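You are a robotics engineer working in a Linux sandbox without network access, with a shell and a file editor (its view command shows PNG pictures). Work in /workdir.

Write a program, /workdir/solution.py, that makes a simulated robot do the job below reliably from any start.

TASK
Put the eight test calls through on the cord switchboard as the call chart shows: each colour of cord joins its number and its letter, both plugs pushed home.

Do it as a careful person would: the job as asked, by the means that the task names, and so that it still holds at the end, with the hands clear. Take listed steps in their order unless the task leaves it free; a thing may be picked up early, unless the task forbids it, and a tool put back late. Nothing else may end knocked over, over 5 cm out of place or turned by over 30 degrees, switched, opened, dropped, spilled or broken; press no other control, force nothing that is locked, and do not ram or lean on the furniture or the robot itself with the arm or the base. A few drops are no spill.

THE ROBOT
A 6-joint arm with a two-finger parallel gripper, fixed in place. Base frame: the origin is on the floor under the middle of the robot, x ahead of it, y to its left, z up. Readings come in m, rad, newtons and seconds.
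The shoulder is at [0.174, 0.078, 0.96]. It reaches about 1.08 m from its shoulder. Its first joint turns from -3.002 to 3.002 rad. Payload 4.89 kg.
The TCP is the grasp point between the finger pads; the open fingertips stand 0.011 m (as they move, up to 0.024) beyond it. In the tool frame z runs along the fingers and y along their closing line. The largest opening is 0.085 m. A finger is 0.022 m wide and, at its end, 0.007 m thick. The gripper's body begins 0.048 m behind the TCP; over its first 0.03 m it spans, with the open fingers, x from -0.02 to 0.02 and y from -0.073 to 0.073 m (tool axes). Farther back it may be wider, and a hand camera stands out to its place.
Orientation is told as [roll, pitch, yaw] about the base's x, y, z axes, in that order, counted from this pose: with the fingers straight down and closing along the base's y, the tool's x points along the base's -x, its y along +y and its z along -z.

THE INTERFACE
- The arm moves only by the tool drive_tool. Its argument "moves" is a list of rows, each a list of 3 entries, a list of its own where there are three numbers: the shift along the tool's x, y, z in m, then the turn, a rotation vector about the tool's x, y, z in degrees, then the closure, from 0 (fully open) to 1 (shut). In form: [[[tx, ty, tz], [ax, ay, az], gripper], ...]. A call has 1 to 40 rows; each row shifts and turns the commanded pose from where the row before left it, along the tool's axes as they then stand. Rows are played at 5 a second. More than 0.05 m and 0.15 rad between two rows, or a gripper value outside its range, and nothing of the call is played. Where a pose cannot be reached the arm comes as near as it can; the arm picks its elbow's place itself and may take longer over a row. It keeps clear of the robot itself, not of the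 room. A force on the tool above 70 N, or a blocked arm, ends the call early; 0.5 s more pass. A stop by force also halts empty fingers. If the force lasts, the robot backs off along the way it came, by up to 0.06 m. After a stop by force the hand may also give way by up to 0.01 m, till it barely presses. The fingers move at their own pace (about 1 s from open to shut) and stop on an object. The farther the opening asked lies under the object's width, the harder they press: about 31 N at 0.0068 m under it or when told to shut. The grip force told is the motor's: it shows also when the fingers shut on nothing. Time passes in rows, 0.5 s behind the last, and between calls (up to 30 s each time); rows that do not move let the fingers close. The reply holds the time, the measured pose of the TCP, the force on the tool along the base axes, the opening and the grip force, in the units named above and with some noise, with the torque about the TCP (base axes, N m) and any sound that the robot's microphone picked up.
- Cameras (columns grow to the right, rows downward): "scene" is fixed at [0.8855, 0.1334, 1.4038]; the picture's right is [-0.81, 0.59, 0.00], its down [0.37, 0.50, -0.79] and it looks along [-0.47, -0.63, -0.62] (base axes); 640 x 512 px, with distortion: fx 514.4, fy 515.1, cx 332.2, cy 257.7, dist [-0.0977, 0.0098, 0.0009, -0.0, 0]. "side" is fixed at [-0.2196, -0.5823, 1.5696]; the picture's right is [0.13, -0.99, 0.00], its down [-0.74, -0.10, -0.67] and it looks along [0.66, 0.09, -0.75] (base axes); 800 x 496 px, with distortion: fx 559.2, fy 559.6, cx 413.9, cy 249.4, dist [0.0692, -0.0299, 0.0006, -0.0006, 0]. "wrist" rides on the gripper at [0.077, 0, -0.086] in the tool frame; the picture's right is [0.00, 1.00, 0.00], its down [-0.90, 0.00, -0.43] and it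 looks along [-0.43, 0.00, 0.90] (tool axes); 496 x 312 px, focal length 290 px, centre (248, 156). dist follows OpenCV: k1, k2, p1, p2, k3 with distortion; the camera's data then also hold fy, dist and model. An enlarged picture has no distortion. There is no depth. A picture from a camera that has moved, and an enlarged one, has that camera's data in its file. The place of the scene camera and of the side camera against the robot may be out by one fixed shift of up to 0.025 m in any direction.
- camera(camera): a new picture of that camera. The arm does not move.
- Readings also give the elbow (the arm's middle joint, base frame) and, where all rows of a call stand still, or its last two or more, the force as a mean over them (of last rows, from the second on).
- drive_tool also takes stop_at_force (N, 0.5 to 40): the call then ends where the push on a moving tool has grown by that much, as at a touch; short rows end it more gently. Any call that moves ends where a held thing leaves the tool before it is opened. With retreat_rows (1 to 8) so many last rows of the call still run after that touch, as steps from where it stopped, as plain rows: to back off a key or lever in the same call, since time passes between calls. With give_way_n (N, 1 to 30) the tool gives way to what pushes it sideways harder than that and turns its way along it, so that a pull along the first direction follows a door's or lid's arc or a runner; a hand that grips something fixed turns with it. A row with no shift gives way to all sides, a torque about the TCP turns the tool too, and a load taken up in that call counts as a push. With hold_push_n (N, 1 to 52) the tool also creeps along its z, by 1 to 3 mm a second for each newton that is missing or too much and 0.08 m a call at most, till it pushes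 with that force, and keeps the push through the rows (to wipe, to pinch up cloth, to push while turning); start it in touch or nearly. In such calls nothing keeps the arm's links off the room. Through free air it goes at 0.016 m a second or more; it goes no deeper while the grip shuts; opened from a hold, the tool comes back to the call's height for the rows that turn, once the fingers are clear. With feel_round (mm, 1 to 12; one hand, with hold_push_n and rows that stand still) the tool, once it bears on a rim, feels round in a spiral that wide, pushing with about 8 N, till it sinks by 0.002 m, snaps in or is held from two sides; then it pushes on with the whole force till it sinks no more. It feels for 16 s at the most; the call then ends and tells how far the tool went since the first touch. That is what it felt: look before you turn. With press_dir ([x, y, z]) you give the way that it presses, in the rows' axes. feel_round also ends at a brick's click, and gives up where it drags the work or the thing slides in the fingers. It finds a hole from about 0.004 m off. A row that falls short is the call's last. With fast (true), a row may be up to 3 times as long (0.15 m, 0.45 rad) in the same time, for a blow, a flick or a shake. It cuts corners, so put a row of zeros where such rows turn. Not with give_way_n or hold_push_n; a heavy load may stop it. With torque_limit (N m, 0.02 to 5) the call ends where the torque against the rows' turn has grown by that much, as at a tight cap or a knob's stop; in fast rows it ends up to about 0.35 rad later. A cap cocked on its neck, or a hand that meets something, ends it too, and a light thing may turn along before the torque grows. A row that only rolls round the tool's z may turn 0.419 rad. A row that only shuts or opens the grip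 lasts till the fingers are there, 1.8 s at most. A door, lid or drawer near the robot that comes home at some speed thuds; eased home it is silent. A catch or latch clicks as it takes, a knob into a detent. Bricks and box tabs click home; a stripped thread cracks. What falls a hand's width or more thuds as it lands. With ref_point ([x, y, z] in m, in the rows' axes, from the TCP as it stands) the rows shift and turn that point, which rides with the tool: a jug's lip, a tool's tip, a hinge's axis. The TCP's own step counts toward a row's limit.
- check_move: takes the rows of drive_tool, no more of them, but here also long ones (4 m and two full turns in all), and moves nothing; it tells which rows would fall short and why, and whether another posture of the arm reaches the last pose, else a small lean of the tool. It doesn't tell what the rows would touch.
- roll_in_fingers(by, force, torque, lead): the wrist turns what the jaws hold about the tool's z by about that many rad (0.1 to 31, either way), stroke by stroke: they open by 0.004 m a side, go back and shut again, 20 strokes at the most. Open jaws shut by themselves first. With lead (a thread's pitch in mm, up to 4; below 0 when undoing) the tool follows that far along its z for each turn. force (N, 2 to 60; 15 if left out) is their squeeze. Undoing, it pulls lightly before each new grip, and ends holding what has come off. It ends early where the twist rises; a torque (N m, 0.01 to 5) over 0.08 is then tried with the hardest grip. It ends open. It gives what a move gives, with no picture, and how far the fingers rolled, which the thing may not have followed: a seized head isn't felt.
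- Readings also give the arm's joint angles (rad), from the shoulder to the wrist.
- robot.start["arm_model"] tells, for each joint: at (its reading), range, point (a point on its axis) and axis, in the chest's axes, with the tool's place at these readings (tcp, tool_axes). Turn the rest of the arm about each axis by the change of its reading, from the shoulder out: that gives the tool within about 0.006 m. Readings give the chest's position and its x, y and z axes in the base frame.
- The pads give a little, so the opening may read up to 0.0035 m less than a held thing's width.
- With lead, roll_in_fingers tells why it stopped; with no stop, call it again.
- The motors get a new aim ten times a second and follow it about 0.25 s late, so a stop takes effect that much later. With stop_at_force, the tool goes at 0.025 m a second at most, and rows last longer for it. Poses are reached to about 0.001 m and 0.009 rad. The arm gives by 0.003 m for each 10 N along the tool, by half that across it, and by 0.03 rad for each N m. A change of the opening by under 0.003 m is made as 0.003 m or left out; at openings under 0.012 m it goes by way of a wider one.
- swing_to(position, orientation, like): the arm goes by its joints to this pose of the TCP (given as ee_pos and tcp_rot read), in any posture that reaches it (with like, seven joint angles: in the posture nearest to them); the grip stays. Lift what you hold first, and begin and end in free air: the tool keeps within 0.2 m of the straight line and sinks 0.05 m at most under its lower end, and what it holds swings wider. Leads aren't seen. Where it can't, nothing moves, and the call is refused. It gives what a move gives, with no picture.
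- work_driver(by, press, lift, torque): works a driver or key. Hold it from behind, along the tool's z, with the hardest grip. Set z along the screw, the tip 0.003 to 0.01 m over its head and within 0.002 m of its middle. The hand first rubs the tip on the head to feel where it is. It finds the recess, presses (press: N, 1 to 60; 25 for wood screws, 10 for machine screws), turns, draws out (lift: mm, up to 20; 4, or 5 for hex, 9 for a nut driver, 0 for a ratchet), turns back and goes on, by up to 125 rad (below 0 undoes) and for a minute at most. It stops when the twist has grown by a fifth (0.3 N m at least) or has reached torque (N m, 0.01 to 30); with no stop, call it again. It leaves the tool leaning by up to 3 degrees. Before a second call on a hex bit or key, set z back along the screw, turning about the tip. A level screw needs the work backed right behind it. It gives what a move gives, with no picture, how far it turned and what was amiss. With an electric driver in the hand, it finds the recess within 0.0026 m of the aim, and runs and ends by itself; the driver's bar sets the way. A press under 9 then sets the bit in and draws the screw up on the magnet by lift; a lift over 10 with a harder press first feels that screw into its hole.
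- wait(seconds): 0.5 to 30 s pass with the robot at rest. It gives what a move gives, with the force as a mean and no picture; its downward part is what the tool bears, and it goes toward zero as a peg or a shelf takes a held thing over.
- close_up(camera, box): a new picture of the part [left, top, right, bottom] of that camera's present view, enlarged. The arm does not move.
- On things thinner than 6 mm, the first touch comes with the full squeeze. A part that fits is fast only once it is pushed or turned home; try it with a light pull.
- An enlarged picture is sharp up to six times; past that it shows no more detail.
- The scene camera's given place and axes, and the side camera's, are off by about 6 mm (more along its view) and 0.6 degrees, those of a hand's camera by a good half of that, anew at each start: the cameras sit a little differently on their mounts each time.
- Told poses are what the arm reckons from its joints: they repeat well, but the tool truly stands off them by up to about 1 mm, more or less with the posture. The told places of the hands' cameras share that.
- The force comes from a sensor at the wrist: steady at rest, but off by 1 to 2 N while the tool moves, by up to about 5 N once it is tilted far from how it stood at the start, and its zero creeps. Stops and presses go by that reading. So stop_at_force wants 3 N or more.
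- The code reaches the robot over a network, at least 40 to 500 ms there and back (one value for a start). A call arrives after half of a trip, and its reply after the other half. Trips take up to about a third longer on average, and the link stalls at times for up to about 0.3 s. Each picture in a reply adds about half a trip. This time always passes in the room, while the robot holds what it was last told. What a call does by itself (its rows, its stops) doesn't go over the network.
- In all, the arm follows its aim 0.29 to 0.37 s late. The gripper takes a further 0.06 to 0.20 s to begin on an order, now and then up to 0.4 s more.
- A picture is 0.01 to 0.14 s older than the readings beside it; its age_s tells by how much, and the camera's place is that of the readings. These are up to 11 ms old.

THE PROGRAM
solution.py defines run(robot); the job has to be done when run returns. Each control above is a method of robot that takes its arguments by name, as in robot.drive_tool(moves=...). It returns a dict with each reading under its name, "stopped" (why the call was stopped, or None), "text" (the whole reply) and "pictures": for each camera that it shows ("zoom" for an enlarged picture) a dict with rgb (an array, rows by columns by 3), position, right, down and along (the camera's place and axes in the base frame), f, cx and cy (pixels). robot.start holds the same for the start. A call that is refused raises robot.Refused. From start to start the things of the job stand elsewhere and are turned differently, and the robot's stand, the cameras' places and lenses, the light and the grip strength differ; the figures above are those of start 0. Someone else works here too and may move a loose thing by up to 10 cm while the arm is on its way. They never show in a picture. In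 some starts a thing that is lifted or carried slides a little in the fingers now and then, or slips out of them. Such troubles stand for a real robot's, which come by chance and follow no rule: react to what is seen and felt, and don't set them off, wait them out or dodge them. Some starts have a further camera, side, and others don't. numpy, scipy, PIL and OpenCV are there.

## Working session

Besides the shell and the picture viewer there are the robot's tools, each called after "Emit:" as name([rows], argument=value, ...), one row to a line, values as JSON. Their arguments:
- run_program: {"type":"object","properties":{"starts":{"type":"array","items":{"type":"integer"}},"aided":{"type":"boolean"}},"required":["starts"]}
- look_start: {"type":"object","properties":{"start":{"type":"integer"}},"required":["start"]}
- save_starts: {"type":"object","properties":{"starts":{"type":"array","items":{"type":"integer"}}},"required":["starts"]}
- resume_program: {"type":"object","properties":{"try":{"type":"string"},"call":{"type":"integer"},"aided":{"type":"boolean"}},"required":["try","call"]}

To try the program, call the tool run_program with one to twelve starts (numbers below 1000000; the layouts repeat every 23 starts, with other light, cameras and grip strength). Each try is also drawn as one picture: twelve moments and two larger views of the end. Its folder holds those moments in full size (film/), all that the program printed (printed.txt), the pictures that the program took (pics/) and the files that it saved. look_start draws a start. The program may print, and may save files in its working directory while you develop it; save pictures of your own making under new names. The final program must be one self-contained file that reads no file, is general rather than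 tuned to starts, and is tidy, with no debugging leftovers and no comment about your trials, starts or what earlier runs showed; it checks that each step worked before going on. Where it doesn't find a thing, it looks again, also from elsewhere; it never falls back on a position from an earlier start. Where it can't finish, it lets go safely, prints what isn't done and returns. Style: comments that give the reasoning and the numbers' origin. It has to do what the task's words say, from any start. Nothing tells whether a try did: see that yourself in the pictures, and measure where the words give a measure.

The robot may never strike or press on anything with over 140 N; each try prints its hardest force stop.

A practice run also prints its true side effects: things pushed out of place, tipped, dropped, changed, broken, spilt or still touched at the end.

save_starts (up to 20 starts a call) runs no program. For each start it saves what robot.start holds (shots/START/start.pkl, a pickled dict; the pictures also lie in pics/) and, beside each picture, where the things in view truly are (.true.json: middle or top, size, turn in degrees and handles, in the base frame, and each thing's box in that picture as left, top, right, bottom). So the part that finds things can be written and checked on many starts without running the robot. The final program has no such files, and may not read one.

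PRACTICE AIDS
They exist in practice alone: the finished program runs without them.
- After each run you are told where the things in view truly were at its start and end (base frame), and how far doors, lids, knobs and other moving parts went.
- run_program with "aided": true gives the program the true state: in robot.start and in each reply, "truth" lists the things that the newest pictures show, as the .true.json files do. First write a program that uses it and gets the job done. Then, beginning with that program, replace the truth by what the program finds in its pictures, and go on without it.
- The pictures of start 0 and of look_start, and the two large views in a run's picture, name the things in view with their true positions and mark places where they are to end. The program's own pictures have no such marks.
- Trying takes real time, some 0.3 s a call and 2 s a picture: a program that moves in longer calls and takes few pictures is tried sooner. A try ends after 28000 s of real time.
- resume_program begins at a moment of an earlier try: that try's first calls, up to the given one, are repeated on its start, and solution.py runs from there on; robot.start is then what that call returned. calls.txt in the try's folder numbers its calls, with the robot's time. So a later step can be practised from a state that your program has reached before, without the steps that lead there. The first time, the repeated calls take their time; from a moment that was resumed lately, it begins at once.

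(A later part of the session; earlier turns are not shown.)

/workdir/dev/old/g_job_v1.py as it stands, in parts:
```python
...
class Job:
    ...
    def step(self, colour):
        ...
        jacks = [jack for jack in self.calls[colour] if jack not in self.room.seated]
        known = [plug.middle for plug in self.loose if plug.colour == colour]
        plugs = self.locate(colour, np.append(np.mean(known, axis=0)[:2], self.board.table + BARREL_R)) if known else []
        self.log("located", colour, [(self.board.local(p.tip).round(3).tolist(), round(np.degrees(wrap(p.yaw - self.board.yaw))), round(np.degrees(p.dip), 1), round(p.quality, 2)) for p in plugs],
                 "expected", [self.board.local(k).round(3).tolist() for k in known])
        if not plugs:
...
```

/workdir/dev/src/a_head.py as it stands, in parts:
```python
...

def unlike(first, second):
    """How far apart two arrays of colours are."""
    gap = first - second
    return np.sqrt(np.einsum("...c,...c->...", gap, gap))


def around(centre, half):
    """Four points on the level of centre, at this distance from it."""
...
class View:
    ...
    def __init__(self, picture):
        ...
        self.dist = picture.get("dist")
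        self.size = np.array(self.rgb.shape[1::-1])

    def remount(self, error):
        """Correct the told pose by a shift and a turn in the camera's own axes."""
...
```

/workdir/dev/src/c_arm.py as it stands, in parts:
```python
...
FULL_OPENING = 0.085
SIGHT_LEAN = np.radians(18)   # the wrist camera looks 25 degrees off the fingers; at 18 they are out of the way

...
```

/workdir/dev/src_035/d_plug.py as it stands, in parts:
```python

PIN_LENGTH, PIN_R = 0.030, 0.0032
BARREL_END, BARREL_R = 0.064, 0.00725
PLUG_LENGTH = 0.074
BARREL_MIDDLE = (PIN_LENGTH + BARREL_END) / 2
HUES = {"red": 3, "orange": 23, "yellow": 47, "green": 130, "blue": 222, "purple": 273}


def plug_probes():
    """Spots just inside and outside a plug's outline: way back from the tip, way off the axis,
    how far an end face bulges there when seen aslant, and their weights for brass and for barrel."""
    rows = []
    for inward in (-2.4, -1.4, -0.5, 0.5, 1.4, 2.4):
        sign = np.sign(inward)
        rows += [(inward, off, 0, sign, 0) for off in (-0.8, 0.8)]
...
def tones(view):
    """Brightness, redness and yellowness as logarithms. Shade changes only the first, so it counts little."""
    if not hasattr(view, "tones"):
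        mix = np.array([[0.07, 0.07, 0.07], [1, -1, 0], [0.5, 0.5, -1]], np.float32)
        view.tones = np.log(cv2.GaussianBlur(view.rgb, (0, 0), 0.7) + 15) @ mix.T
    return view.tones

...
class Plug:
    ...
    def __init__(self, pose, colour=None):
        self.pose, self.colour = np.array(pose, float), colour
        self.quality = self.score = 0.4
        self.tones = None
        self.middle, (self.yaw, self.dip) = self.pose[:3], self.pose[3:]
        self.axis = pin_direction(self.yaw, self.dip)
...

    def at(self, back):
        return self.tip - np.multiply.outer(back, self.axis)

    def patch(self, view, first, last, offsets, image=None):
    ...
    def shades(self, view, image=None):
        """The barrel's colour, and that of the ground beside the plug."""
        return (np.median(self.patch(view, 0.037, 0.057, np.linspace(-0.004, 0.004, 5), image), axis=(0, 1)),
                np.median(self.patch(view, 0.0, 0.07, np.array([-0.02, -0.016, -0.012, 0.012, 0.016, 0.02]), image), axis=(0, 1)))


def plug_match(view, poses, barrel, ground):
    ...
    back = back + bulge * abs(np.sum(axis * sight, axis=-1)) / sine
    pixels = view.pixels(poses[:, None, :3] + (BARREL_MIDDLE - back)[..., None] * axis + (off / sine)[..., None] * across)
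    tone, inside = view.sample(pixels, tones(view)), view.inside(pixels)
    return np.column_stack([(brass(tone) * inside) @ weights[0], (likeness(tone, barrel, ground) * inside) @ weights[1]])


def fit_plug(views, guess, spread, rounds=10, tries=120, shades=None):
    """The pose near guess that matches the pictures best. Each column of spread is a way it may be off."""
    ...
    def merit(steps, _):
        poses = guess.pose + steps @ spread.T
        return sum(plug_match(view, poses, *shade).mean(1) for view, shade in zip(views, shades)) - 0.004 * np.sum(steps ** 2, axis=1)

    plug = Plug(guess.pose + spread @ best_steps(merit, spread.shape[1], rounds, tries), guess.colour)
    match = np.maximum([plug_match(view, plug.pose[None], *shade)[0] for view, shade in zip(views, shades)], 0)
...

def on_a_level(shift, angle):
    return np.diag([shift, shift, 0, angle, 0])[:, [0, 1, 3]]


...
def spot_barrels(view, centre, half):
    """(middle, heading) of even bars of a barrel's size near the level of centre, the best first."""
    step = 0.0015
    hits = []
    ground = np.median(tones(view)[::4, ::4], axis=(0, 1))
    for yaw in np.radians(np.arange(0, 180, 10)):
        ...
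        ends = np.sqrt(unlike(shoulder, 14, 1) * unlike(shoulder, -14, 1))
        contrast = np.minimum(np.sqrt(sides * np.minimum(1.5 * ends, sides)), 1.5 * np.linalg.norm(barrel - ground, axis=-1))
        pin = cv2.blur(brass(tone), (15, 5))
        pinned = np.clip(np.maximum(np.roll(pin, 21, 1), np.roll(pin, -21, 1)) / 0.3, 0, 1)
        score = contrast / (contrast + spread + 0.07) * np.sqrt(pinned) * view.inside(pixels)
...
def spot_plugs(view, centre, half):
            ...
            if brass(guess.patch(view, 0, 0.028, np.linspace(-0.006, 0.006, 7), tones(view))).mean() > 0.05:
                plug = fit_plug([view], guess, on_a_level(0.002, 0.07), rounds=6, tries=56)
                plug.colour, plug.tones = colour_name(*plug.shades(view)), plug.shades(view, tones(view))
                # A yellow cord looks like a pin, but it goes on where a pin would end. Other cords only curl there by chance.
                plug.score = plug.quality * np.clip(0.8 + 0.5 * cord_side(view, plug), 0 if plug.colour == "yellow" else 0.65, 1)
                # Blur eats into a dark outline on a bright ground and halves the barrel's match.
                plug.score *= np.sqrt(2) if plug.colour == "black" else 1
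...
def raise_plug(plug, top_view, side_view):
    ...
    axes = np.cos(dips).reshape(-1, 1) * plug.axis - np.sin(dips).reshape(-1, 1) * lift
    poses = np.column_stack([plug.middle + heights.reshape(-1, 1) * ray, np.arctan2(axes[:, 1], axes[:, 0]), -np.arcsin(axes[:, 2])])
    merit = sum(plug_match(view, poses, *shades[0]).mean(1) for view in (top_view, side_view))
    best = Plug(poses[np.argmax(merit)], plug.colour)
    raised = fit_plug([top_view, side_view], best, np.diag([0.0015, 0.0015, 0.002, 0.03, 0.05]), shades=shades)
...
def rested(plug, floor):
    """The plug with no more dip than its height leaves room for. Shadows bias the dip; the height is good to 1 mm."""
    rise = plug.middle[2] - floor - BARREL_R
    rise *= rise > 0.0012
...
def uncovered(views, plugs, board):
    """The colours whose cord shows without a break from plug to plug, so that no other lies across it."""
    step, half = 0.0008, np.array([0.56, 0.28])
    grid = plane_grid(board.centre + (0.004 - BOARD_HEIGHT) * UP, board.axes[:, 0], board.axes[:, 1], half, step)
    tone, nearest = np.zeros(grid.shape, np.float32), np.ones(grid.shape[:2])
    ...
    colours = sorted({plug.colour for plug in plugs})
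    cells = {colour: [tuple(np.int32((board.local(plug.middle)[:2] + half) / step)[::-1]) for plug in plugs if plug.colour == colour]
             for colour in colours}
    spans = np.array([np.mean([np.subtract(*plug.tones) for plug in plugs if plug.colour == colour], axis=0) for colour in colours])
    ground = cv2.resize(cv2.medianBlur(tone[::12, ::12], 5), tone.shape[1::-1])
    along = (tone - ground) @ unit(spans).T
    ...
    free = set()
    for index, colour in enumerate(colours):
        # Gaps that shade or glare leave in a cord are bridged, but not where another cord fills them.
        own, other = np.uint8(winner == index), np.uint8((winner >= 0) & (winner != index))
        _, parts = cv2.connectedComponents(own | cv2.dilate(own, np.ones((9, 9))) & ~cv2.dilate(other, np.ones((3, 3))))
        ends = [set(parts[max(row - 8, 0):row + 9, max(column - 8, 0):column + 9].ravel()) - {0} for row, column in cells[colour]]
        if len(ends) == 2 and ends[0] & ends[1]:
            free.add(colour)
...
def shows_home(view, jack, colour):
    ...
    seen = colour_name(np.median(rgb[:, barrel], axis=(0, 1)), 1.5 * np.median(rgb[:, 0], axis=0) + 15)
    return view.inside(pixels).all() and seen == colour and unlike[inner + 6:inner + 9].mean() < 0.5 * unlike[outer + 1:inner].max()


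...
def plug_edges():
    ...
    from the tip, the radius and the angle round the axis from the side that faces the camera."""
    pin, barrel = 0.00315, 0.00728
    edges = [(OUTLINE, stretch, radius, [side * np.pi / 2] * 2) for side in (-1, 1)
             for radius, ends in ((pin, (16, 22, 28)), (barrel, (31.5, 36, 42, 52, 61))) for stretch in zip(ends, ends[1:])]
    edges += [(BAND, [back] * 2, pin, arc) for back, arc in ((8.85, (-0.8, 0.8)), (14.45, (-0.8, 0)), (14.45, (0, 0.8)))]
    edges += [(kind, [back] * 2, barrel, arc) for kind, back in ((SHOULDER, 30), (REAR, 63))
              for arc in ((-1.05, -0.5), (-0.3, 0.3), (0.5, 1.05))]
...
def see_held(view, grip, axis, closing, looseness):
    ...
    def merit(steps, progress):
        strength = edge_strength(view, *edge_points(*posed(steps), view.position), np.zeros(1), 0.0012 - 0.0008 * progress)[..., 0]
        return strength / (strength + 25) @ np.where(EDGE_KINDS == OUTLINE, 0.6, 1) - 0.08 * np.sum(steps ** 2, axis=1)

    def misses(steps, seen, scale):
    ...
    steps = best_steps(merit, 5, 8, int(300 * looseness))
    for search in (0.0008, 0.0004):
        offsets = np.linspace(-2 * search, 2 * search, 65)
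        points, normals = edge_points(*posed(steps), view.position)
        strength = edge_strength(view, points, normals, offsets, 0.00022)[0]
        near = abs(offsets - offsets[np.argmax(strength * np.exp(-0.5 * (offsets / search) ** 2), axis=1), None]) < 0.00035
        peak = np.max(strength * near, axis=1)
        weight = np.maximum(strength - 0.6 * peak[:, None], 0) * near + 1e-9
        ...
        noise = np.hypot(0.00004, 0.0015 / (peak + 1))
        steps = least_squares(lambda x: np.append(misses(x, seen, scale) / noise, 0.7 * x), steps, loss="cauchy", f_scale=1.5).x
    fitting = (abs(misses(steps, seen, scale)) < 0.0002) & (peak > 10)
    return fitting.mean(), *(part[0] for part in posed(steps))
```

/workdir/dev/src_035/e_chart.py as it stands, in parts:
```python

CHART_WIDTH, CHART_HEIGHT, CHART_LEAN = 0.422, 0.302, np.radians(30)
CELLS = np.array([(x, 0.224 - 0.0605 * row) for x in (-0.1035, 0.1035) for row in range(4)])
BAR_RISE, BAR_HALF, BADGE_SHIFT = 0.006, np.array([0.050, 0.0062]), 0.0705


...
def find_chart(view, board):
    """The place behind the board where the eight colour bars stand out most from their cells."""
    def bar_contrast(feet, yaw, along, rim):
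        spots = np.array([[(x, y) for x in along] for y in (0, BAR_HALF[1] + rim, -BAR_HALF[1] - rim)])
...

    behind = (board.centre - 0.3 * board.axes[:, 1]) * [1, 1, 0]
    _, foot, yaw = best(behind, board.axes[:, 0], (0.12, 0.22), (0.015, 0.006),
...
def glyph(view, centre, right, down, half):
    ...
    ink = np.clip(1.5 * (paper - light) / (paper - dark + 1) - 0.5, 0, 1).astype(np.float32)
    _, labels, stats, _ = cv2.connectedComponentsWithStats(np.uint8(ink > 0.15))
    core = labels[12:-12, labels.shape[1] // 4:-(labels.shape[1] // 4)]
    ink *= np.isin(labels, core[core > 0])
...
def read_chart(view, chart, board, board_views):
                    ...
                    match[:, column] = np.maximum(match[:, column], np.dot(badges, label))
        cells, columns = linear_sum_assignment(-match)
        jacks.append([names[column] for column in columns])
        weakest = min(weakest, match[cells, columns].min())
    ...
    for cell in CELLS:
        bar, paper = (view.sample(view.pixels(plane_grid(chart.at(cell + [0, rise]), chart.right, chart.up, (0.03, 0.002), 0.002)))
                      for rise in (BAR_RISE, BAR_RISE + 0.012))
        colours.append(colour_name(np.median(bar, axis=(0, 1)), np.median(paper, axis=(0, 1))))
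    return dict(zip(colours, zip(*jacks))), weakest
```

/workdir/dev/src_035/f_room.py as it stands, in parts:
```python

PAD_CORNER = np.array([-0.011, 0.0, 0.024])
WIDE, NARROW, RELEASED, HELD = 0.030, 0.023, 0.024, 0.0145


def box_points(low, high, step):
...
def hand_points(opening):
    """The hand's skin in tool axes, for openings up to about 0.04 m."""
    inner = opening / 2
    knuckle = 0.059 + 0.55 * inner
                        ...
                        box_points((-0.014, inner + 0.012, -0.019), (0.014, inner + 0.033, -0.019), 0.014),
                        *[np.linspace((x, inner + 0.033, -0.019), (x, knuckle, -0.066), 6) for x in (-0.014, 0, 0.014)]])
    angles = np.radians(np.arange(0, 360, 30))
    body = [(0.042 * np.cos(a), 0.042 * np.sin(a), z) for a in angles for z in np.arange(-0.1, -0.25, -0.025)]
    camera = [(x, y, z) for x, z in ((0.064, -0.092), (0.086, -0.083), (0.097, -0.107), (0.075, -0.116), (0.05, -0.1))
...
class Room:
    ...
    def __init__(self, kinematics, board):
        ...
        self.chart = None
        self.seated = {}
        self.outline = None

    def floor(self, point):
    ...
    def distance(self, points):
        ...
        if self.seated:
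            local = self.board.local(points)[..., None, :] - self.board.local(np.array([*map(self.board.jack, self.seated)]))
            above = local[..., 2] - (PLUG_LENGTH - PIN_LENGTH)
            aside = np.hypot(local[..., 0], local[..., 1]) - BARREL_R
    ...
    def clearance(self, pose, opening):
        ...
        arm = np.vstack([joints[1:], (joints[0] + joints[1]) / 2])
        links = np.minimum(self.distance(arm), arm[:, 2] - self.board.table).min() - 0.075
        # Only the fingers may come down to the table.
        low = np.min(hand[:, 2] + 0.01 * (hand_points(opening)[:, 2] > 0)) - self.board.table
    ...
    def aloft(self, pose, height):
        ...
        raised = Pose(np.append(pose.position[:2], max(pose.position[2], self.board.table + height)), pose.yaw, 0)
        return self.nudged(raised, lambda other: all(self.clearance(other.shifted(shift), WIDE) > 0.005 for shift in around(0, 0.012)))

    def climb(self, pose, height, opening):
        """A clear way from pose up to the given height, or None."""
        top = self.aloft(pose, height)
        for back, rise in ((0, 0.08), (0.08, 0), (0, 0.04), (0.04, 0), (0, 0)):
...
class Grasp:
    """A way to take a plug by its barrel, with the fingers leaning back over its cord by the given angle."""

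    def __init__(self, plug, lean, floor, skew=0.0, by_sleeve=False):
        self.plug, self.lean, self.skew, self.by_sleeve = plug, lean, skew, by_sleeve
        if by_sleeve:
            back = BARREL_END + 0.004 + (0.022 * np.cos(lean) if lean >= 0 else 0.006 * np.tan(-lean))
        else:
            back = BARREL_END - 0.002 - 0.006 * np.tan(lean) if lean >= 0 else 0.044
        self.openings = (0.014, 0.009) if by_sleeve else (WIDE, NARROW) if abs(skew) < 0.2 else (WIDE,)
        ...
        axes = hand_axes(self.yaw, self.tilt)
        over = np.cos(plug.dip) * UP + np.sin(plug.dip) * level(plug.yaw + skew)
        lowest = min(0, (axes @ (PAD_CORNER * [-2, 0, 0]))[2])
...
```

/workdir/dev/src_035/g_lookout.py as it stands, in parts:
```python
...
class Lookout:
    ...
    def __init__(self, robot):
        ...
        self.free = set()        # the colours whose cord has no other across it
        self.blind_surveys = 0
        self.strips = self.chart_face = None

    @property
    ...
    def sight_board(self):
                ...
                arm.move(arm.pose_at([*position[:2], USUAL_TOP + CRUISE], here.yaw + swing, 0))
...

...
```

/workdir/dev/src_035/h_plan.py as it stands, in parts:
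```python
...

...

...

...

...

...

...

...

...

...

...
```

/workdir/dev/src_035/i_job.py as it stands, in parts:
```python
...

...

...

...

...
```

```bash
cd /workdir/dev && cat > tidy2.py <<'EOF'
from ed import edit
edit('src/a_head.py',[('''def unlike(first, second):
    """How far apart two arrays of colours are."""
    gap = first - second
    return np.sqrt(np.einsum("...c,...c->...", gap, gap))


''','')])
edit('src/d_plug.py',[
('''
PIN_LENGTH, PIN_R = 0.030, 0.0032
''','''

# ---------------------------------------------------------------- plugs on the table and in the board

# Back from its tip, a plug has a brass pin, a barrel of its cord's colour, and a thin sleeve round the cord.
PIN_LENGTH, PIN_R = 0.030, 0.0032
'''),
('''"blue": 222, "purple": 273}
''','''"blue": 222, "purple": 273}   # degrees on the colour wheel
'''),
('''    how far an end face bulges there when seen aslant, and their weights for brass and for barrel."""
    rows = []
    for inward in (-2.4, -1.4, -0.5, 0.5, 1.4, 2.4):
''','''    how far an end face bulges there when seen aslant, and their weights for brass and for barrel."""
    rows = []
    for inward in (-2.4, -1.4, -0.5, 0.5, 1.4, 2.4):   # in mm, as are the plug's sizes below
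'''),
('''    if not hasattr(view, "tones"):
        mix = np.array([[0.07, 0.07, 0.07], [1, -1, 0], [0.5, 0.5, -1]], np.float32)
        view.tones = np.log(cv2.GaussianBlur(view.rgb, (0, 0), 0.7) + 15) @ mix.T
''','''    if view.tones is None:
        mix = np.array([[0.07, 0.07, 0.07], [1, -1, 0], [0.5, 0.5, -1]], np.float32)
        view.tones = np.log(cv2.GaussianBlur(view.rgb, (0, 0), 0.7) + 15) @ mix.T   # 15 levels drown the grain in black
'''),
('''        self.quality = self.score = 0.4
        self.tones = None
''','''        self.quality = self.score = 0.4   # how well it fits a picture, and how surely it is a plug; middling till seen
        self.tones = None                 # of its barrel and of the ground
'''),
('''    def at(self, back):
''','''    def at(self, back):
        """The points on its axis that lie so far back from the tip."""
'''),
('''        return (np.median(self.patch(view, 0.037, 0.057, np.linspace(-0.004, 0.004, 5), image), axis=(0, 1)),
                np.median(self.patch(view, 0.0, 0.07, np.array([-0.02, -0.016, -0.012, 0.012, 0.016, 0.02]), image), axis=(0, 1)))
''','''        barrel = self.patch(view, 0.037, 0.057, np.linspace(-0.004, 0.004, 5), image)
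        ground = self.patch(view, 0.0, 0.07, np.array([-0.02, -0.016, -0.012, 0.012, 0.016, 0.02]), image)
        return np.median(barrel, axis=(0, 1)), np.median(ground, axis=(0, 1))
'''),
('''    pixels = view.pixels(poses[:, None, :3] + (BARREL_MIDDLE - back)[..., None] * axis + (off / sine)[..., None] * across)
''','''    spots = poses[:, None, :3] + (BARREL_MIDDLE - back)[..., None] * axis + (off / sine)[..., None] * across
    pixels = view.pixels(spots)
'''),
('''    return np.column_stack([(brass(tone) * inside) @ weights[0], (likeness(tone, barrel, ground) * inside) @ weights[1]])
''','''    return np.column_stack([(brass(tone) * inside) @ weights[0],
                            (likeness(tone, barrel, ground) * inside) @ weights[1]])
'''),
('rounds=10, tries=120,','rounds=10, samples=120,'),
('rounds, tries), guess.colour)','rounds, samples), guess.colour)'),
('rounds=6, tries=56)','rounds=6, samples=56)'),
('''        return sum(plug_match(view, poses, *shade).mean(1) for view, shade in zip(views, shades)) - 0.004 * np.sum(steps ** 2, axis=1)
''','''        return (sum(plug_match(view, poses, *shade).mean(1) for view, shade in zip(views, shades))
                - 0.004 * np.sum(steps ** 2, axis=1))
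'''),
('''def on_a_level(shift, angle):
''','''def on_a_level(shift, angle):
    """The spread for fit_plug of a plug whose height and dip are known."""
'''),
('''    step = 0.0015
    hits = []
''','''    step = 0.0015   # a barrel is then 23 by 10 cells, and the middle of its pin lies 21 cells from its own
    hits = []
'''),
('''        contrast = np.minimum(np.sqrt(sides * np.minimum(1.5 * ends, sides)), 1.5 * np.linalg.norm(barrel - ground, axis=-1))
''','''        contrast = np.minimum(np.sqrt(sides * np.minimum(1.5 * ends, sides)),
                              1.5 * np.linalg.norm(barrel - ground, axis=-1))
'''),
('''                # A yellow cord looks like a pin, but it goes on where a pin would end. Other cords only curl there by chance.
                plug.score = plug.quality * np.clip(0.8 + 0.5 * cord_side(view, plug), 0 if plug.colour == "yellow" else 0.65, 1)
''','''                # A yellow cord looks like a pin, but goes on where a pin would end. Others only curl there by chance.
                least = 0 if plug.colour == "yellow" else 0.65
                plug.score = plug.quality * np.clip(0.8 + 0.5 * cord_side(view, plug), least, 1)
'''),
('''    poses = np.column_stack([plug.middle + heights.reshape(-1, 1) * ray, np.arctan2(axes[:, 1], axes[:, 0]), -np.arcsin(axes[:, 2])])
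''','''    poses = np.column_stack([plug.middle + heights.reshape(-1, 1) * ray,
                             np.arctan2(axes[:, 1], axes[:, 0]), -np.arcsin(axes[:, 2])])
'''),
('''    step, half = 0.0008, np.array([0.56, 0.28])
''','''    # The pictures are joined into one map of the table, with five cells to a cord's thickness.
    step, half = 0.0008, np.array([0.56, 0.28])
'''),
('''    cells = {colour: [tuple(np.int32((board.local(plug.middle)[:2] + half) / step)[::-1]) for plug in plugs if plug.colour == colour]
             for colour in colours}
    spans = np.array([np.mean([np.subtract(*plug.tones) for plug in plugs if plug.colour == colour], axis=0) for colour in colours])
''','''    pairs = [[plug for plug in plugs if plug.colour == colour] for colour in colours]
    spans = np.array([np.mean([np.subtract(*plug.tones) for plug in pair], axis=0) for pair in pairs])
'''),
('''    for index, colour in enumerate(colours):
''','''    for index, (colour, pair) in enumerate(zip(colours, pairs)):
'''),
('''        ends = [set(parts[max(row - 8, 0):row + 9, max(column - 8, 0):column + 9].ravel()) - {0} for row, column in cells[colour]]
''','''        cells = [np.int32((board.local(plug.middle)[:2] + half) / step) for plug in pair]
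        ends = [set(parts[max(row - 8, 0):row + 9, max(col - 8, 0):col + 9].ravel()) - {0} for col, row in cells]
'''),
('''    return view.inside(pixels).all() and seen == colour and unlike[inner + 6:inner + 9].mean() < 0.5 * unlike[outer + 1:inner].max()
''','''    no_gap = unlike[inner + 6:inner + 9].mean() < 0.5 * unlike[outer + 1:inner].max()
    return view.inside(pixels).all() and seen == colour and no_gap
'''),
('''    pin, barrel = 0.00315, 0.00728
    edges = [(OUTLINE, stretch, radius, [side * np.pi / 2] * 2) for side in (-1, 1)
             for radius, ends in ((pin, (16, 22, 28)), (barrel, (31.5, 36, 42, 52, 61))) for stretch in zip(ends, ends[1:])]
    edges += [(BAND, [back] * 2, pin, arc) for back, arc in ((8.85, (-0.8, 0.8)), (14.45, (-0.8, 0)), (14.45, (0, 0.8)))]
''','''    pin, barrel = 0.00315, 0.00728   # the radii as a close-up shows them; the ways back below are in mm
    edges = [(OUTLINE, stretch, radius, [side * np.pi / 2] * 2) for side in (-1, 1)
             for radius, ends in ((pin, (16, 22, 28)), (barrel, (31.5, 36, 42, 52, 61)))
             for stretch in zip(ends, ends[1:])]
    edges += [(BAND, [back] * 2, pin, arc)
              for back, arc in ((8.85, (-0.8, 0.8)), (14.45, (-0.8, 0)), (14.45, (0, 0.8)))]
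'''),
('''        strength = edge_strength(view, *edge_points(*posed(steps), view.position), np.zeros(1), 0.0012 - 0.0008 * progress)[..., 0]
''','''        gap = 0.0012 - 0.0008 * progress   # blunt at first, to catch edges from afar
        strength = edge_strength(view, *edge_points(*posed(steps), view.position), np.zeros(1), gap)[..., 0]
'''),
('''    for search in (0.0008, 0.0004):
''','''    # Each edge is then placed finely across itself, and the pose is fitted to them; a weak edge counts less.
    for search in (0.0008, 0.0004):
'''),
('''        near = abs(offsets - offsets[np.argmax(strength * np.exp(-0.5 * (offsets / search) ** 2), axis=1), None]) < 0.00035
''','''        likeliest = np.argmax(strength * np.exp(-0.5 * (offsets / search) ** 2), axis=1)
        near = abs(offsets - offsets[likeliest, None]) < 0.00035
'''),
('''        steps = least_squares(lambda x: np.append(misses(x, seen, scale) / noise, 0.7 * x), steps, loss="cauchy", f_scale=1.5).x
''','''        steps = least_squares(lambda x: np.append(misses(x, seen, scale) / noise, 0.7 * x), steps,
                              loss="cauchy", f_scale=1.5).x
'''),
])
edit('src/a_head.py',[('''        self.size = np.array(self.rgb.shape[1::-1])
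''','''        self.size = np.array(self.rgb.shape[1::-1])
        self.tones = None   # worked out when first needed
''')])

edit('src/e_chart.py',[
('''
CHART_WIDTH, CHART_HEIGHT, CHART_LEAN = 0.422, 0.302, np.radians(30)
CELLS = np.array([(x, 0.224 - 0.0605 * row) for x in (-0.1035, 0.1035) for row in range(4)])
BAR_RISE''','''

# ---------------------------------------------------------------- the call chart

CHART_WIDTH, CHART_HEIGHT, CHART_LEAN = 0.422, 0.302, np.radians(30)
# Two columns of four cells, counted from the middle of the lower edge. Each has a number, a colour bar and a letter.
CELLS = np.array([(x, 0.224 - 0.0605 * row) for x in (-0.1035, 0.1035) for row in range(4)])
BAR_RISE'''),
('''    """The place behind the board where the eight colour bars stand out most from their cells."""
''','''    """(score up to 1, chart): the place behind the board where the eight colour bars stand out most."""
'''),
('''    behind = (board.centre - 0.3''','''    # First coarsely, over all the room behind the board and with long steps along the bars; then finely.
    behind = (board.centre - 0.3'''),
('''    _, labels, stats, _ = cv2.connectedComponentsWithStats(np.uint8(ink > 0.15))
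    core =''','''    # Only ink that reaches into the middle belongs to the character; the rest is the rim of its badge.
    _, labels = cv2.connectedComponents(np.uint8(ink > 0.15))
    core ='''),
('''        cells, columns = linear_sum_assignment(-match)
''','''        cells, columns = linear_sum_assignment(-match)   # each jack takes one call
'''),
('''        bar, paper = (view.sample(view.pixels(plane_grid(chart.at(cell + [0, rise]), chart.right, chart.up, (0.03, 0.002), 0.002)))
                      for rise in (BAR_RISE, BAR_RISE + 0.012))
        colours.append(colour_name(np.median(bar, axis=(0, 1)), np.median(paper, axis=(0, 1))))
''','''        strip = plane_grid(chart.at(cell + [0, BAR_RISE]), chart.right, chart.up, (0.03, 0.002), 0.002)
        bar, paper = (np.median(view.sample(view.pixels(strip + rise * chart.up)), axis=(0, 1)) for rise in (0, 0.012))
        colours.append(colour_name(bar, paper))
'''),
])

edit('src/f_room.py',[
('''
PAD_CORNER = np.array([-0.011, 0.0, 0.024])
WIDE, NARROW, RELEASED, HELD = 0.030, 0.023, 0.024, 0.0145
''','''

# ---------------------------------------------------------------- room for the hand

PAD_CORNER = np.array([-0.011, 0.0, 0.024])   # in tool axes: the corner of the fingertips that is lowest when they lean
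HELD = 2 * BARREL_R                           # the opening on a barrel
WIDE, NARROW = 0.030, 0.023                   # to take a plug: 8 mm to spare on each side, or 4 mm beside another plug
RELEASED = 0.024                              # to leave a seated plug without touching its neighbours
'''),
('''    """The hand's skin in tool axes, for openings up to about 0.04 m."""
''','''    """Points on the fingers, body and camera of the hand, in tool axes, for openings up to about 0.04 m."""
'''),
('''                        *[np.linspace((x, inner + 0.033, -0.019), (x, knuckle, -0.066), 6) for x in (-0.014, 0, 0.014)]])
''','''                        *[np.linspace((x, inner + 0.033, -0.019), (x, knuckle, -0.066), 6)
                          for x in (-0.014, 0, 0.014)]])
'''),
('''        self.seated = {}
        self.outline = None
''','''        self.seated = {}      # jack: colour
        self.outline = None   # of the table
'''),
('''            local = self.board.local(points)[..., None, :] - self.board.local(np.array([*map(self.board.jack, self.seated)]))
''','''            local = points[..., None, :] - np.array([self.board.jack(jack) for jack in self.seated])
'''),
('''arm[:, 2] - self.board.table).min() - 0.075
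''','''arm[:, 2] - self.board.table).min() - 0.075   # a joint housing's radius
'''),
('''        return self.nudged(raised, lambda other: all(self.clearance(other.shifted(shift), WIDE) > 0.005 for shift in around(0, 0.012)))
''','''        return self.nudged(raised, lambda other: all(self.clearance(other.shifted(shift), WIDE) > 0.005
                                                     for shift in around(0, 0.012)))
'''),
('''        """A clear way from pose up to the given height, or None."""
''','''        """A clear way from pose up to the given height, first straight up or back along the fingers, or None."""
'''),
('''    """A way to take a plug by its barrel, with the fingers leaning back over its cord by the given angle."""

    def __init__(self, plug, lean, floor, skew=0.0, by_sleeve=False):
        self.plug, self.lean, self.skew, self.by_sleeve = plug, lean, skew, by_sleeve
''','''    """A way to take a plug by its barrel, with the fingers leaning back over its cord by the given angle.

    A plug that lies too close to another for that can still be moved by its thin sleeve."""

    def __init__(self, plug, lean, floor, skew=0.0, by_sleeve=False):
        self.plug, self.lean, self.skew, self.by_sleeve = plug, lean, skew, by_sleeve
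        # The pads go as far back as they can, so that they stay above the other plugs in the board.
'''),
('''        over = np.cos(plug.dip)''','''        # Their corner reaches nearly across the barrel, but stays 1.3 mm over the floor: poses are good to 1 mm.
        over = np.cos(plug.dip)'''),
])
EOF
python3 tidy2.py && python3 final.py src /tmp/new.py && awk 'length>120{print FNR": "length}' /tmp/new.py | head -40; grep -h sight /workdir/runs/035_*/log.txt | head -12
```

```text
774: 127
1208: 132
1258: 123
1396: 129
1407: 125
1415: 135
1423: 122
1424: 125
1447: 134
1450: 127
1453: 137
1457: 129
1470: 135
1491: 138
1499: 145
1502: 138
1515: 123
1605: 122
1633: 134
1649: 145
1673: 137
1698: 127
1723: 127
1774: 127
1776: 121
1778: 137
1787: 133
1803: 122
1808: 129
[3 t0] sight [np.float64(15.9), np.float64(15.0), np.float64(14.9)]
[3 t0] sight [np.float64(16.0), np.float64(4.1), np.float64(15.9)]
[3 t0] sight [np.float64(16.0), np.float64(10.0), np.float64(16.0)]
[659 t1596] SETBACK purple no loose purple plug in sight
[3 t0] sight [np.float64(15.7), np.float64(11.2), np.float64(16.0)]
[3 t0] sight [np.float64(16.0), np.float64(7.0), np.float64(15.9)]
[3 t0] sight [np.float64(16.0), np.float64(13.0), np.float64(15.9)]
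[773 t1925] SETBACK black no loose black plug in sight
[3 t0] sight [np.float64(15.8), np.float64(10.0), np.float64(15.6)]
[3 t0] sight [np.float64(15.9), np.float64(6.1), np.float64(15.8)]
[3 t0] sight [np.float64(16.0), np.float64(6.3), np.float64(16.0)]
[3 t0] sight [np.float64(15.8), np.float64(12.0), np.float64(16.0)]
```

```bash
cd /workdir/dev && sed -n 774p /tmp/new.py && cat > tidy3.py <<'EOF'
from ed import edit
edit('src/c_arm.py',[('''# the wrist camera looks 25 degrees off the fingers; at 18 they are out of the way''','''# off the tool's z: 7 degrees above the wrist camera's axis, clear of the fingers''')])
edit('src/d_plug.py',[('''    """The plug with no more dip than its height leaves room for. Shadows bias the dip; the height is good to 1 mm."""
''','''    """The plug with no more dip than its height leaves room for: shadows bias the dip, the height is good to 1 mm."""
'''),
('''        return strength / (strength + 25) @ np.where(EDGE_KINDS == OUTLINE, 0.6, 1) - 0.08 * np.sum(steps ** 2, axis=1)
''','''        return strength / (strength + 25) @ np.where(EDGE_KINDS == OUTLINE, 0.6, 1) - 0.08 * np.sum(steps ** 2, axis=1)
'''),
('''        _, parts = cv2.connectedComponents(own | cv2.dilate(own, np.ones((9, 9))) & ~cv2.dilate(other, np.ones((3, 3))))
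''','''        bridges = cv2.dilate(own, np.ones((9, 9))) & ~cv2.dilate(other, np.ones((3, 3)))
        _, parts = cv2.connectedComponents(own | bridges)
'''),
])
edit('src/g_lookout.py',[
('''        self.blind_surveys = 0
        self.strips = self.chart_face = None
''','''        self.blind_surveys = 0   # how many in a row have had to search everywhere
        self.strips = None       # how the board's labels look
        self.chart_face = None   # how the chart looked in the last overview
'''),
('''            found = [find_board(arm.look(camera), USUAL_TOP, foot + [0.25, -0.3, 0], 0.9) for camera in arm.robot.start["pictures"]]
''','''            # A square of 1.8 m takes in all that the arm can work on, ahead and to its side.
            found = [find_board(arm.look(camera), USUAL_TOP, foot + [0.25, -0.3, 0], 0.9)
                     for camera in arm.robot.start["pictures"]]
'''),
('''            if rings > 9:
''','''            if rings > 9:   # of 16; the arm may hide some
'''),
('''            if score > 0.4:
''','''            if score > 0.4:   # most of the bars are in place
'''),
('''    def read_calls(self):
''','''    def read_calls(self):
        """Read the chart, from another distance if that does not give eight colours with clear characters."""
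'''),
('''            labels = [self.arm.zoom(self.rectangle(self.board.centre + side * 0.08 * self.board.axes[:, 0], (0.09, 0.075)))
                      for side in (-1, 1)]
''','''            labels = [self.arm.zoom(self.rectangle(self.on_table(x, 0, BOARD_HEIGHT), (0.09, 0.075)))
                      for x in (-0.08, 0.08)]
'''),
('''        if match > 0.6 and shift > 0.001:
''','''        if match > 0.6 and shift > 0.001:   # less than a pixel is noise, and the rings gave the better place
'''),
])
edit('src/h_plan.py',[
('''LEANS = np.radians((14, 20, 28, 35, 45, 50, 55, 60))
MOVING_LEANS = np.radians((20, -20, 35, -35, 8, -8, 50, -50))   # good enough to move a plug on the table
BEST_LEAN = np.radians(48)   # halfway: as much room for the hand at the table as at the jack
''','''# What the hand does not lean at the table, it has to lean the other way at the jack, to make up a right angle.
LEANS = np.radians((14, 20, 28, 35, 45, 50, 55, 60))
BEST_LEAN = np.radians(48)                                      # halfway: as much room at the table as at the jack
MOVING_LEANS = np.radians((20, -20, 35, -35, 8, -8, 50, -50))   # good enough to move a plug on the table
'''),
('''    def usual_hold(self, lean):
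''','''    @staticmethod
    def usual_hold(lean):
'''),
('''                and all(self.room.clearance(home.shifted(-back * home.axes[:, 2]), RELEASED) > 0.003 for back in (0, 0.03, 0.06))
''','''                and all(self.room.clearance(home.shifted(-back * home.axes[:, 2]), RELEASED) > 0.003
                        for back in (0, 0.03, 0.06))
'''),
('''        return {lean: 6 * abs(lean - BEST_LEAN) + 3 * abs(yaw - self.front) for lean, yaw in yaws.items() if yaw is not None}
''','''        return {lean: 6 * abs(lean - BEST_LEAN) + 3 * abs(yaw - self.front)
                for lean, yaw in yaws.items() if yaw is not None}
'''),
('''        others = [other for other in self.loose if other is not grasp.plug and np.linalg.norm(other.middle - grasp.plug.middle) < 0.15]
''','''        others = [other for other in self.loose
                  if other is not grasp.plug and np.linalg.norm(other.middle - grasp.plug.middle) < 0.15]
'''),
('''        options = [(cost + abs(skew) / 5 + 0.3 * rank + narrow + shuffle * self.random.random(), lean, skew, rank, narrow)
                   for lean, cost in lean_costs.items() for skew in skews for rank in range(len(plugs)) for narrow in (0, 1)]
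        for _, lean, skew, rank, narrow in sorted(options):
''','''
        def cost(option):
            # Five degrees of skew weigh as much as the narrow opening, or as a lean that is ten degrees off the best.
            lean, skew, rank, narrow = option
            return lean_costs[lean] + abs(skew) / 5 + 0.3 * rank + narrow + shuffle * self.random.random()

        for lean, skew, rank, narrow in sorted(product(lean_costs, skews, range(len(plugs)), (0, 1)), key=cost):
'''),
('''        return min([np.linalg.norm(line[:, None] - other.at(np.linspace(0, 0.24, 17)), axis=-1).min() for other in others], default=1)
''','''        cords = [other.at(np.linspace(0, 0.24, 17)) for other in others]
        return min([np.linalg.norm(line[:, None] - cord, axis=-1).min() for cord in cords], default=1)
'''),
('''        """From 0 to 1: how surely a plug laid here, which may roll and turn a little, can be taken to a jack with these leans.

        It counts 0.3 where it would have to be moved first, and next to nothing where the hand cannot get at it."""
        worths = sorted([(1 - 0.05 * cost, lean) for lean, cost in costs.items()] + [(0.3, lean) for lean in MOVING_LEANS], reverse=True)
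        astray = [Plug(plug.pose + [*(0.02 * level(plug.yaw + way * np.pi / 2)), turned, 0])
                  for way, turned in enumerate((0, 0.15, 0, -0.15))]
        return np.prod([next((worth for worth, lean in worths
                              if self.room.clearance(self.grasp_pose(Grasp(other, lean, self.board.table)), WIDE) > 0.003), 0.01)
                        for other in astray]) ** 0.25
''','''        """From 0 to 1: how surely a plug laid here, which may roll and turn a little, can be taken with these leans.

        It counts 0.3 where it would have to be moved first, and next to nothing where the hand cannot get at it."""
        leans = sorted([(1 - 0.05 * cost, lean) for lean, cost in costs.items()]
                       + [(0.3, lean) for lean in MOVING_LEANS], reverse=True)

        def worth(other):
            for value, lean in leans:
                if self.room.clearance(self.grasp_pose(Grasp(other, lean, self.board.table)), WIDE) > 0.003:
                    return value
            return 0.01

        astray = [Plug(plug.pose + [*(0.02 * level(plug.yaw + way * np.pi / 2)), turned, 0])
                  for way, turned in enumerate((0, 0.15, 0, -0.15))]
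        return np.prod([worth(other) for other in astray]) ** 0.25
'''),
('''            merit = (np.clip(self.room.inland(far.tip) / 0.12, 0, 1) * np.clip(self.room.distance(np.array(places)).min() / 0.07, 0, 1)
''','''            merit = (np.clip(self.room.inland(far.tip) / 0.12, 0, 1)
                     * np.clip(self.room.distance(np.array(places)).min() / 0.07, 0, 1)
'''),
('''        """The pose in which to lay down a plug that is held this way, so that it can then be taken to the jack."""
''','''        """(hand's pose, plug): where to lay down a plug that is held this way, so that it can be taken to the jack."""
'''),
('''                cost = np.linalg.norm(shift) + 0.5 * max(0, -shift @ plug.axis) + 0.02 * self.failures[plug.colour] * self.random.random()
''','''                cost = np.linalg.norm(shift) + 0.5 * max(0, -shift @ plug.axis)
                cost += 0.02 * self.failures[plug.colour] * self.random.random()
'''),
('''                # Pushed backwards, a cord would curl up round its plug.
''','''                # Costs count as metres of way. Pushed backwards, a cord would curl up round its plug.
'''),
('''            if self.room.distance(moved.at(np.array([0, 0.09]))).min() < 0.025 or any(np.linalg.norm(cord) > FAR_REACH - 0.04 for cord in cords):
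''','''            taut = any(np.linalg.norm(cord) > FAR_REACH - 0.04 for cord in cords)
            if taut or self.room.distance(moved.at(np.array([0, 0.09]))).min() < 0.025:
'''),
('''            cost += sum(0.1 * abs(wrap(heading(cord) - moved.yaw)) for cord in cords) + 5 * max(0, 0.045 - self.elbow_room(moved, others))
''','''            cost += sum(0.1 * abs(wrap(heading(cord) - moved.yaw)) for cord in cords)
            cost += 5 * max(0, 0.045 - self.elbow_room(moved, others))
'''),
('''        """Sorts the cords: begun ones first, then those that lie on top and those on their jack's side of the board.

        Among these the jack nearest the middle comes first: its far plug has the least room and needs the freest board."""
''','''        """Sorts the cords: begun ones first, then those that lie on top and those on their jack's side of the board.

        Among these the jack nearest the middle comes first, as its far plug has the least room."""
'''),
])
edit('src/i_job.py',[
('''PROUD, NO_PLUG = 0.0016, -0.007   # a touch reads within 1 mm of zero on a plug that is home; a cord is 4 mm thick
''','''PROUD = 0.0016     # a touch reads within 1 mm of zero on a plug that is home; a cord under it is 4 mm thick
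NO_PLUG = -0.007   # fingers that sink this far have met no barrel
'''),
('''        self.proud = {}         # jack: how far its plug stands out
''','''        self.proud = {}         # jack: how far its plug stands out
        # A refused call, or a fit that breaks down on a bad picture, fails its step like any other setback.
        self.setbacks = (Setback, robot.Refused, ValueError, cv2.error)
'''),
('''        """Take the held plug to where the hand has this pose, and open. Unless that is near, it is lifted for the way."""
''','''        """Take the held plug to where the hand has this pose, and open. Unless that is near, it is lifted first."""
'''),
('''        tail, tip = arm.position + (hold.grip + np.outer([-0.017, GRIP + 0.015], hold.axis)) @ arm.axes.T
''','''        tail, tip = arm.position + (hold.grip + np.outer([-0.017, GRIP + 0.015], hold.axis)) @ arm.axes.T
'''),
('''        surest = 0.65
''','''        surest = 0.65   # with under two thirds of its edges in place, a fit is no better than the last
'''),
('''            share, grip, axis = see_held(view, arm.position + arm.axes @ guess.grip, arm.axes @ guess.axis, arm.axes[:, 1], looseness)
''','''            share, grip, axis = see_held(view, arm.position + arm.axes @ guess.grip, arm.axes @ guess.axis,
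                                         arm.axes[:, 1], looseness)
'''),
('''        start = self.random.uniform(0, 2 * np.pi)
        way = [next((pose for part in (1, 0.7, 0.4) for pose in [centre.shifted(part * 0.018 * min(turns, 1) * level(start + 2 * np.pi * turns))]
                     if self.room.clearance(pose, HELD) > 0.002), centre) for turns in np.linspace(0, 2, 32)]
        self.arm.move(centre.shifted(0.012 * UP), step=0.02)
        done = self.arm.move(*way, centre, step=0.01, stop_at_force=7)
        if not done: self.log(''','''        start, way = self.random.uniform(0, 2 * np.pi), []
        for turns in np.linspace(0, 2, 32):
            offset = 0.018 * min(turns, 1) * level(start + 2 * np.pi * turns)
            poses = (centre.shifted(part * offset) for part in (1, 0.7, 0.4))
            way.append(next((pose for pose in poses if self.room.clearance(pose, HELD) > 0.002), centre))
        self.arm.move(centre.shifted(0.012 * UP), step=0.02)
        self.arm.move(*way, centre, step=0.01, stop_at_force=7)
        if self.arm.reading["stopped"]: self.log('''),
('''            arm.move(mouth.shifted(0.006 * UP), mouth.shifted(-0.004 * UP), lined.shifted(-0.012 * UP), step=0.0025, stop_at_force=force)
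''','''            arm.move(mouth.shifted(0.006 * UP), mouth.shifted(-0.004 * UP), lined.shifted(-0.012 * UP),
                     step=0.0025, stop_at_force=force)
'''),
('''    def seat(self, hold, colour, jack, yaw):
''','''    def seat(self, hold, colour, jack, yaw):
        """Push the held plug, which is over its jack, home; let go of it and check it."""
'''),
('''        The fingertips go on the barrel's rear, round the cord. They press hard on a plug that has not clicked or stands proud.
        A click alone is no proof, for a plug also latches with another cord squashed under its barrel."""
''','''        The fingertips go on the barrel's rear, round the cord, and press hard if it has not clicked or feels at all
        high. A click alone is no proof, for a plug also latches with another cord squashed under its barrel."""
'''),
('''        for _ in range(3):
            if high < NO_PLUG or latched and high < PROUD:
''','''        for allowed in (0.0005, PROUD, PROUD):
            if high < NO_PLUG or (latched and high < allowed):
'''),
('''        # A cord that lies on the barrel's rear feels like one under it, but gives way fully to the hard press. A look decides.
''','''        # A cord on the barrel's rear feels like one under it, but gives way fully to the hard press. A look decides.
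'''),
('''        self.carry(*[over(source, HANG + 0.17), over(start, HANG + 0.17)] * bool(passes), over(start, HANG), hanging_free=True)
        self.arm.rest(1.5)
        # Sinking while it moves off lays the far plug down with its tail to the jack. The lower, the less it is dragged.
        height = 0.14 if self.room.seated else 0.10
        self.carry(over(start, 0.28), over(0.75 * start + 0.25 * hole, 0.19), over(0.3 * start + 0.7 * hole, height), over(hole, height))
''','''        detour = [over(source, HANG + 0.17), over(start, HANG + 0.17)] if passes else []
        self.carry(*detour, over(start, HANG), hanging_free=True)
        self.arm.rest(1.5)   # for the swinging to die down
        # Sinking while moving off lays the far plug down with its tail to the jack. The lower, the less it is dragged.
        height = 0.14 if self.room.seated else 0.10
        self.carry(over(start, 0.28), over(0.75 * start + 0.25 * hole, 0.19), over(0.3 * start + 0.7 * hole, height),
                   over(hole, height))
'''),
('''            self.undo = lambda: self.lay_down(self.parking(Grasp(Plug(landing.pose, colour), grasp.lean, self.board.table), jack)[0])
''','''            beside = Grasp(Plug(landing.pose, colour), grasp.lean, self.board.table)
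            self.undo = lambda: self.lay_down(self.parking(beside, jack)[0])
'''),
('''        proud, seated = ([jack for jack in self.calls[colour] if jack in kind] for kind in (self.proud, self.room.seated))
''','''        seated = [jack for jack in self.calls[colour] if jack in self.room.seated]
        proud = [jack for jack in seated if jack in self.proud]
'''),
('''        if proud or seated and (self.failures[colour] + 1) % (2 * TURN) == 0:
''','''        if proud or (seated and (self.failures[colour] + 1) % (2 * TURN) == 0):
'''),
('''        known = sorted((plug.middle for plug in self.loose if plug.colour == colour), key=lambda spot: self.board.local(spot)[1])
        if known and np.linalg.norm(known[0] - known[-1]) > 0.1:
''','''        known = [plug.middle for plug in self.loose if plug.colour == colour]
        known.sort(key=lambda spot: self.board.local(spot)[1])
        if known and np.linalg.norm(known[0] - known[-1]) > 0.1:   # too far apart for one close picture
'''),
('''            except (Setback, self.arm.robot.Refused, np.linalg.LinAlgError) as setback:
                self.log("SETBACK", colour, setback)
''','''            except self.setbacks as setback:
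                self.log("SETBACK", colour, setback)
                print(f"Looking again: {setback}.")
'''),
('''            except Setback as setback:
''','''            except self.setbacks as setback:
'''),
('''            with suppress(Setback):
                self.undo()
''','''            with suppress(*self.setbacks):
                self.undo()
'''),
('''    with suppress(Setback):
        job.travel''','''    with suppress(*job.setbacks):
        job.travel'''),
])
EOF
python3 tidy3.py && python3 final.py src /tmp/new.py && awk 'length>120{print FNR": "$0}' /tmp/new.py; python3 -m py_compile /tmp/new.py; cat > cmp.py <<'EOF'
import ast,sys,difflib
def norm(p):
    t=ast.parse(open(p).read())
    for n in ast.walk(t):
        if isinstance(n,(ast.FunctionDef,ast.ClassDef,ast.Module)) and ast.get_docstring(n) is not None: n.body=n.body[1:] or [ast.Pass()]
    return ast.unparse(t).split('\n')
for l in difflib.unified_diff(norm(sys.argv[1]),norm(sys.argv[2]),n=0,lineterm=''):
    if not l.startswith('@@'): print(l[:1]+l[1:].strip()[:170])
EOF
python3 cmp.py /tmp/old.py /tmp/new.py | wc -l
```

```text
    points = [[np.linspace(*stretch, 9) / 1000, np.full(9, radius), np.linspace(*arc, 9)] for _, stretch, radius, arc in edges]
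775:     points = [[np.linspace(*stretch, 9) / 1000, np.full(9, radius), np.linspace(*arc, 9)] for _, stretch, radius, arc in edges]
157
```

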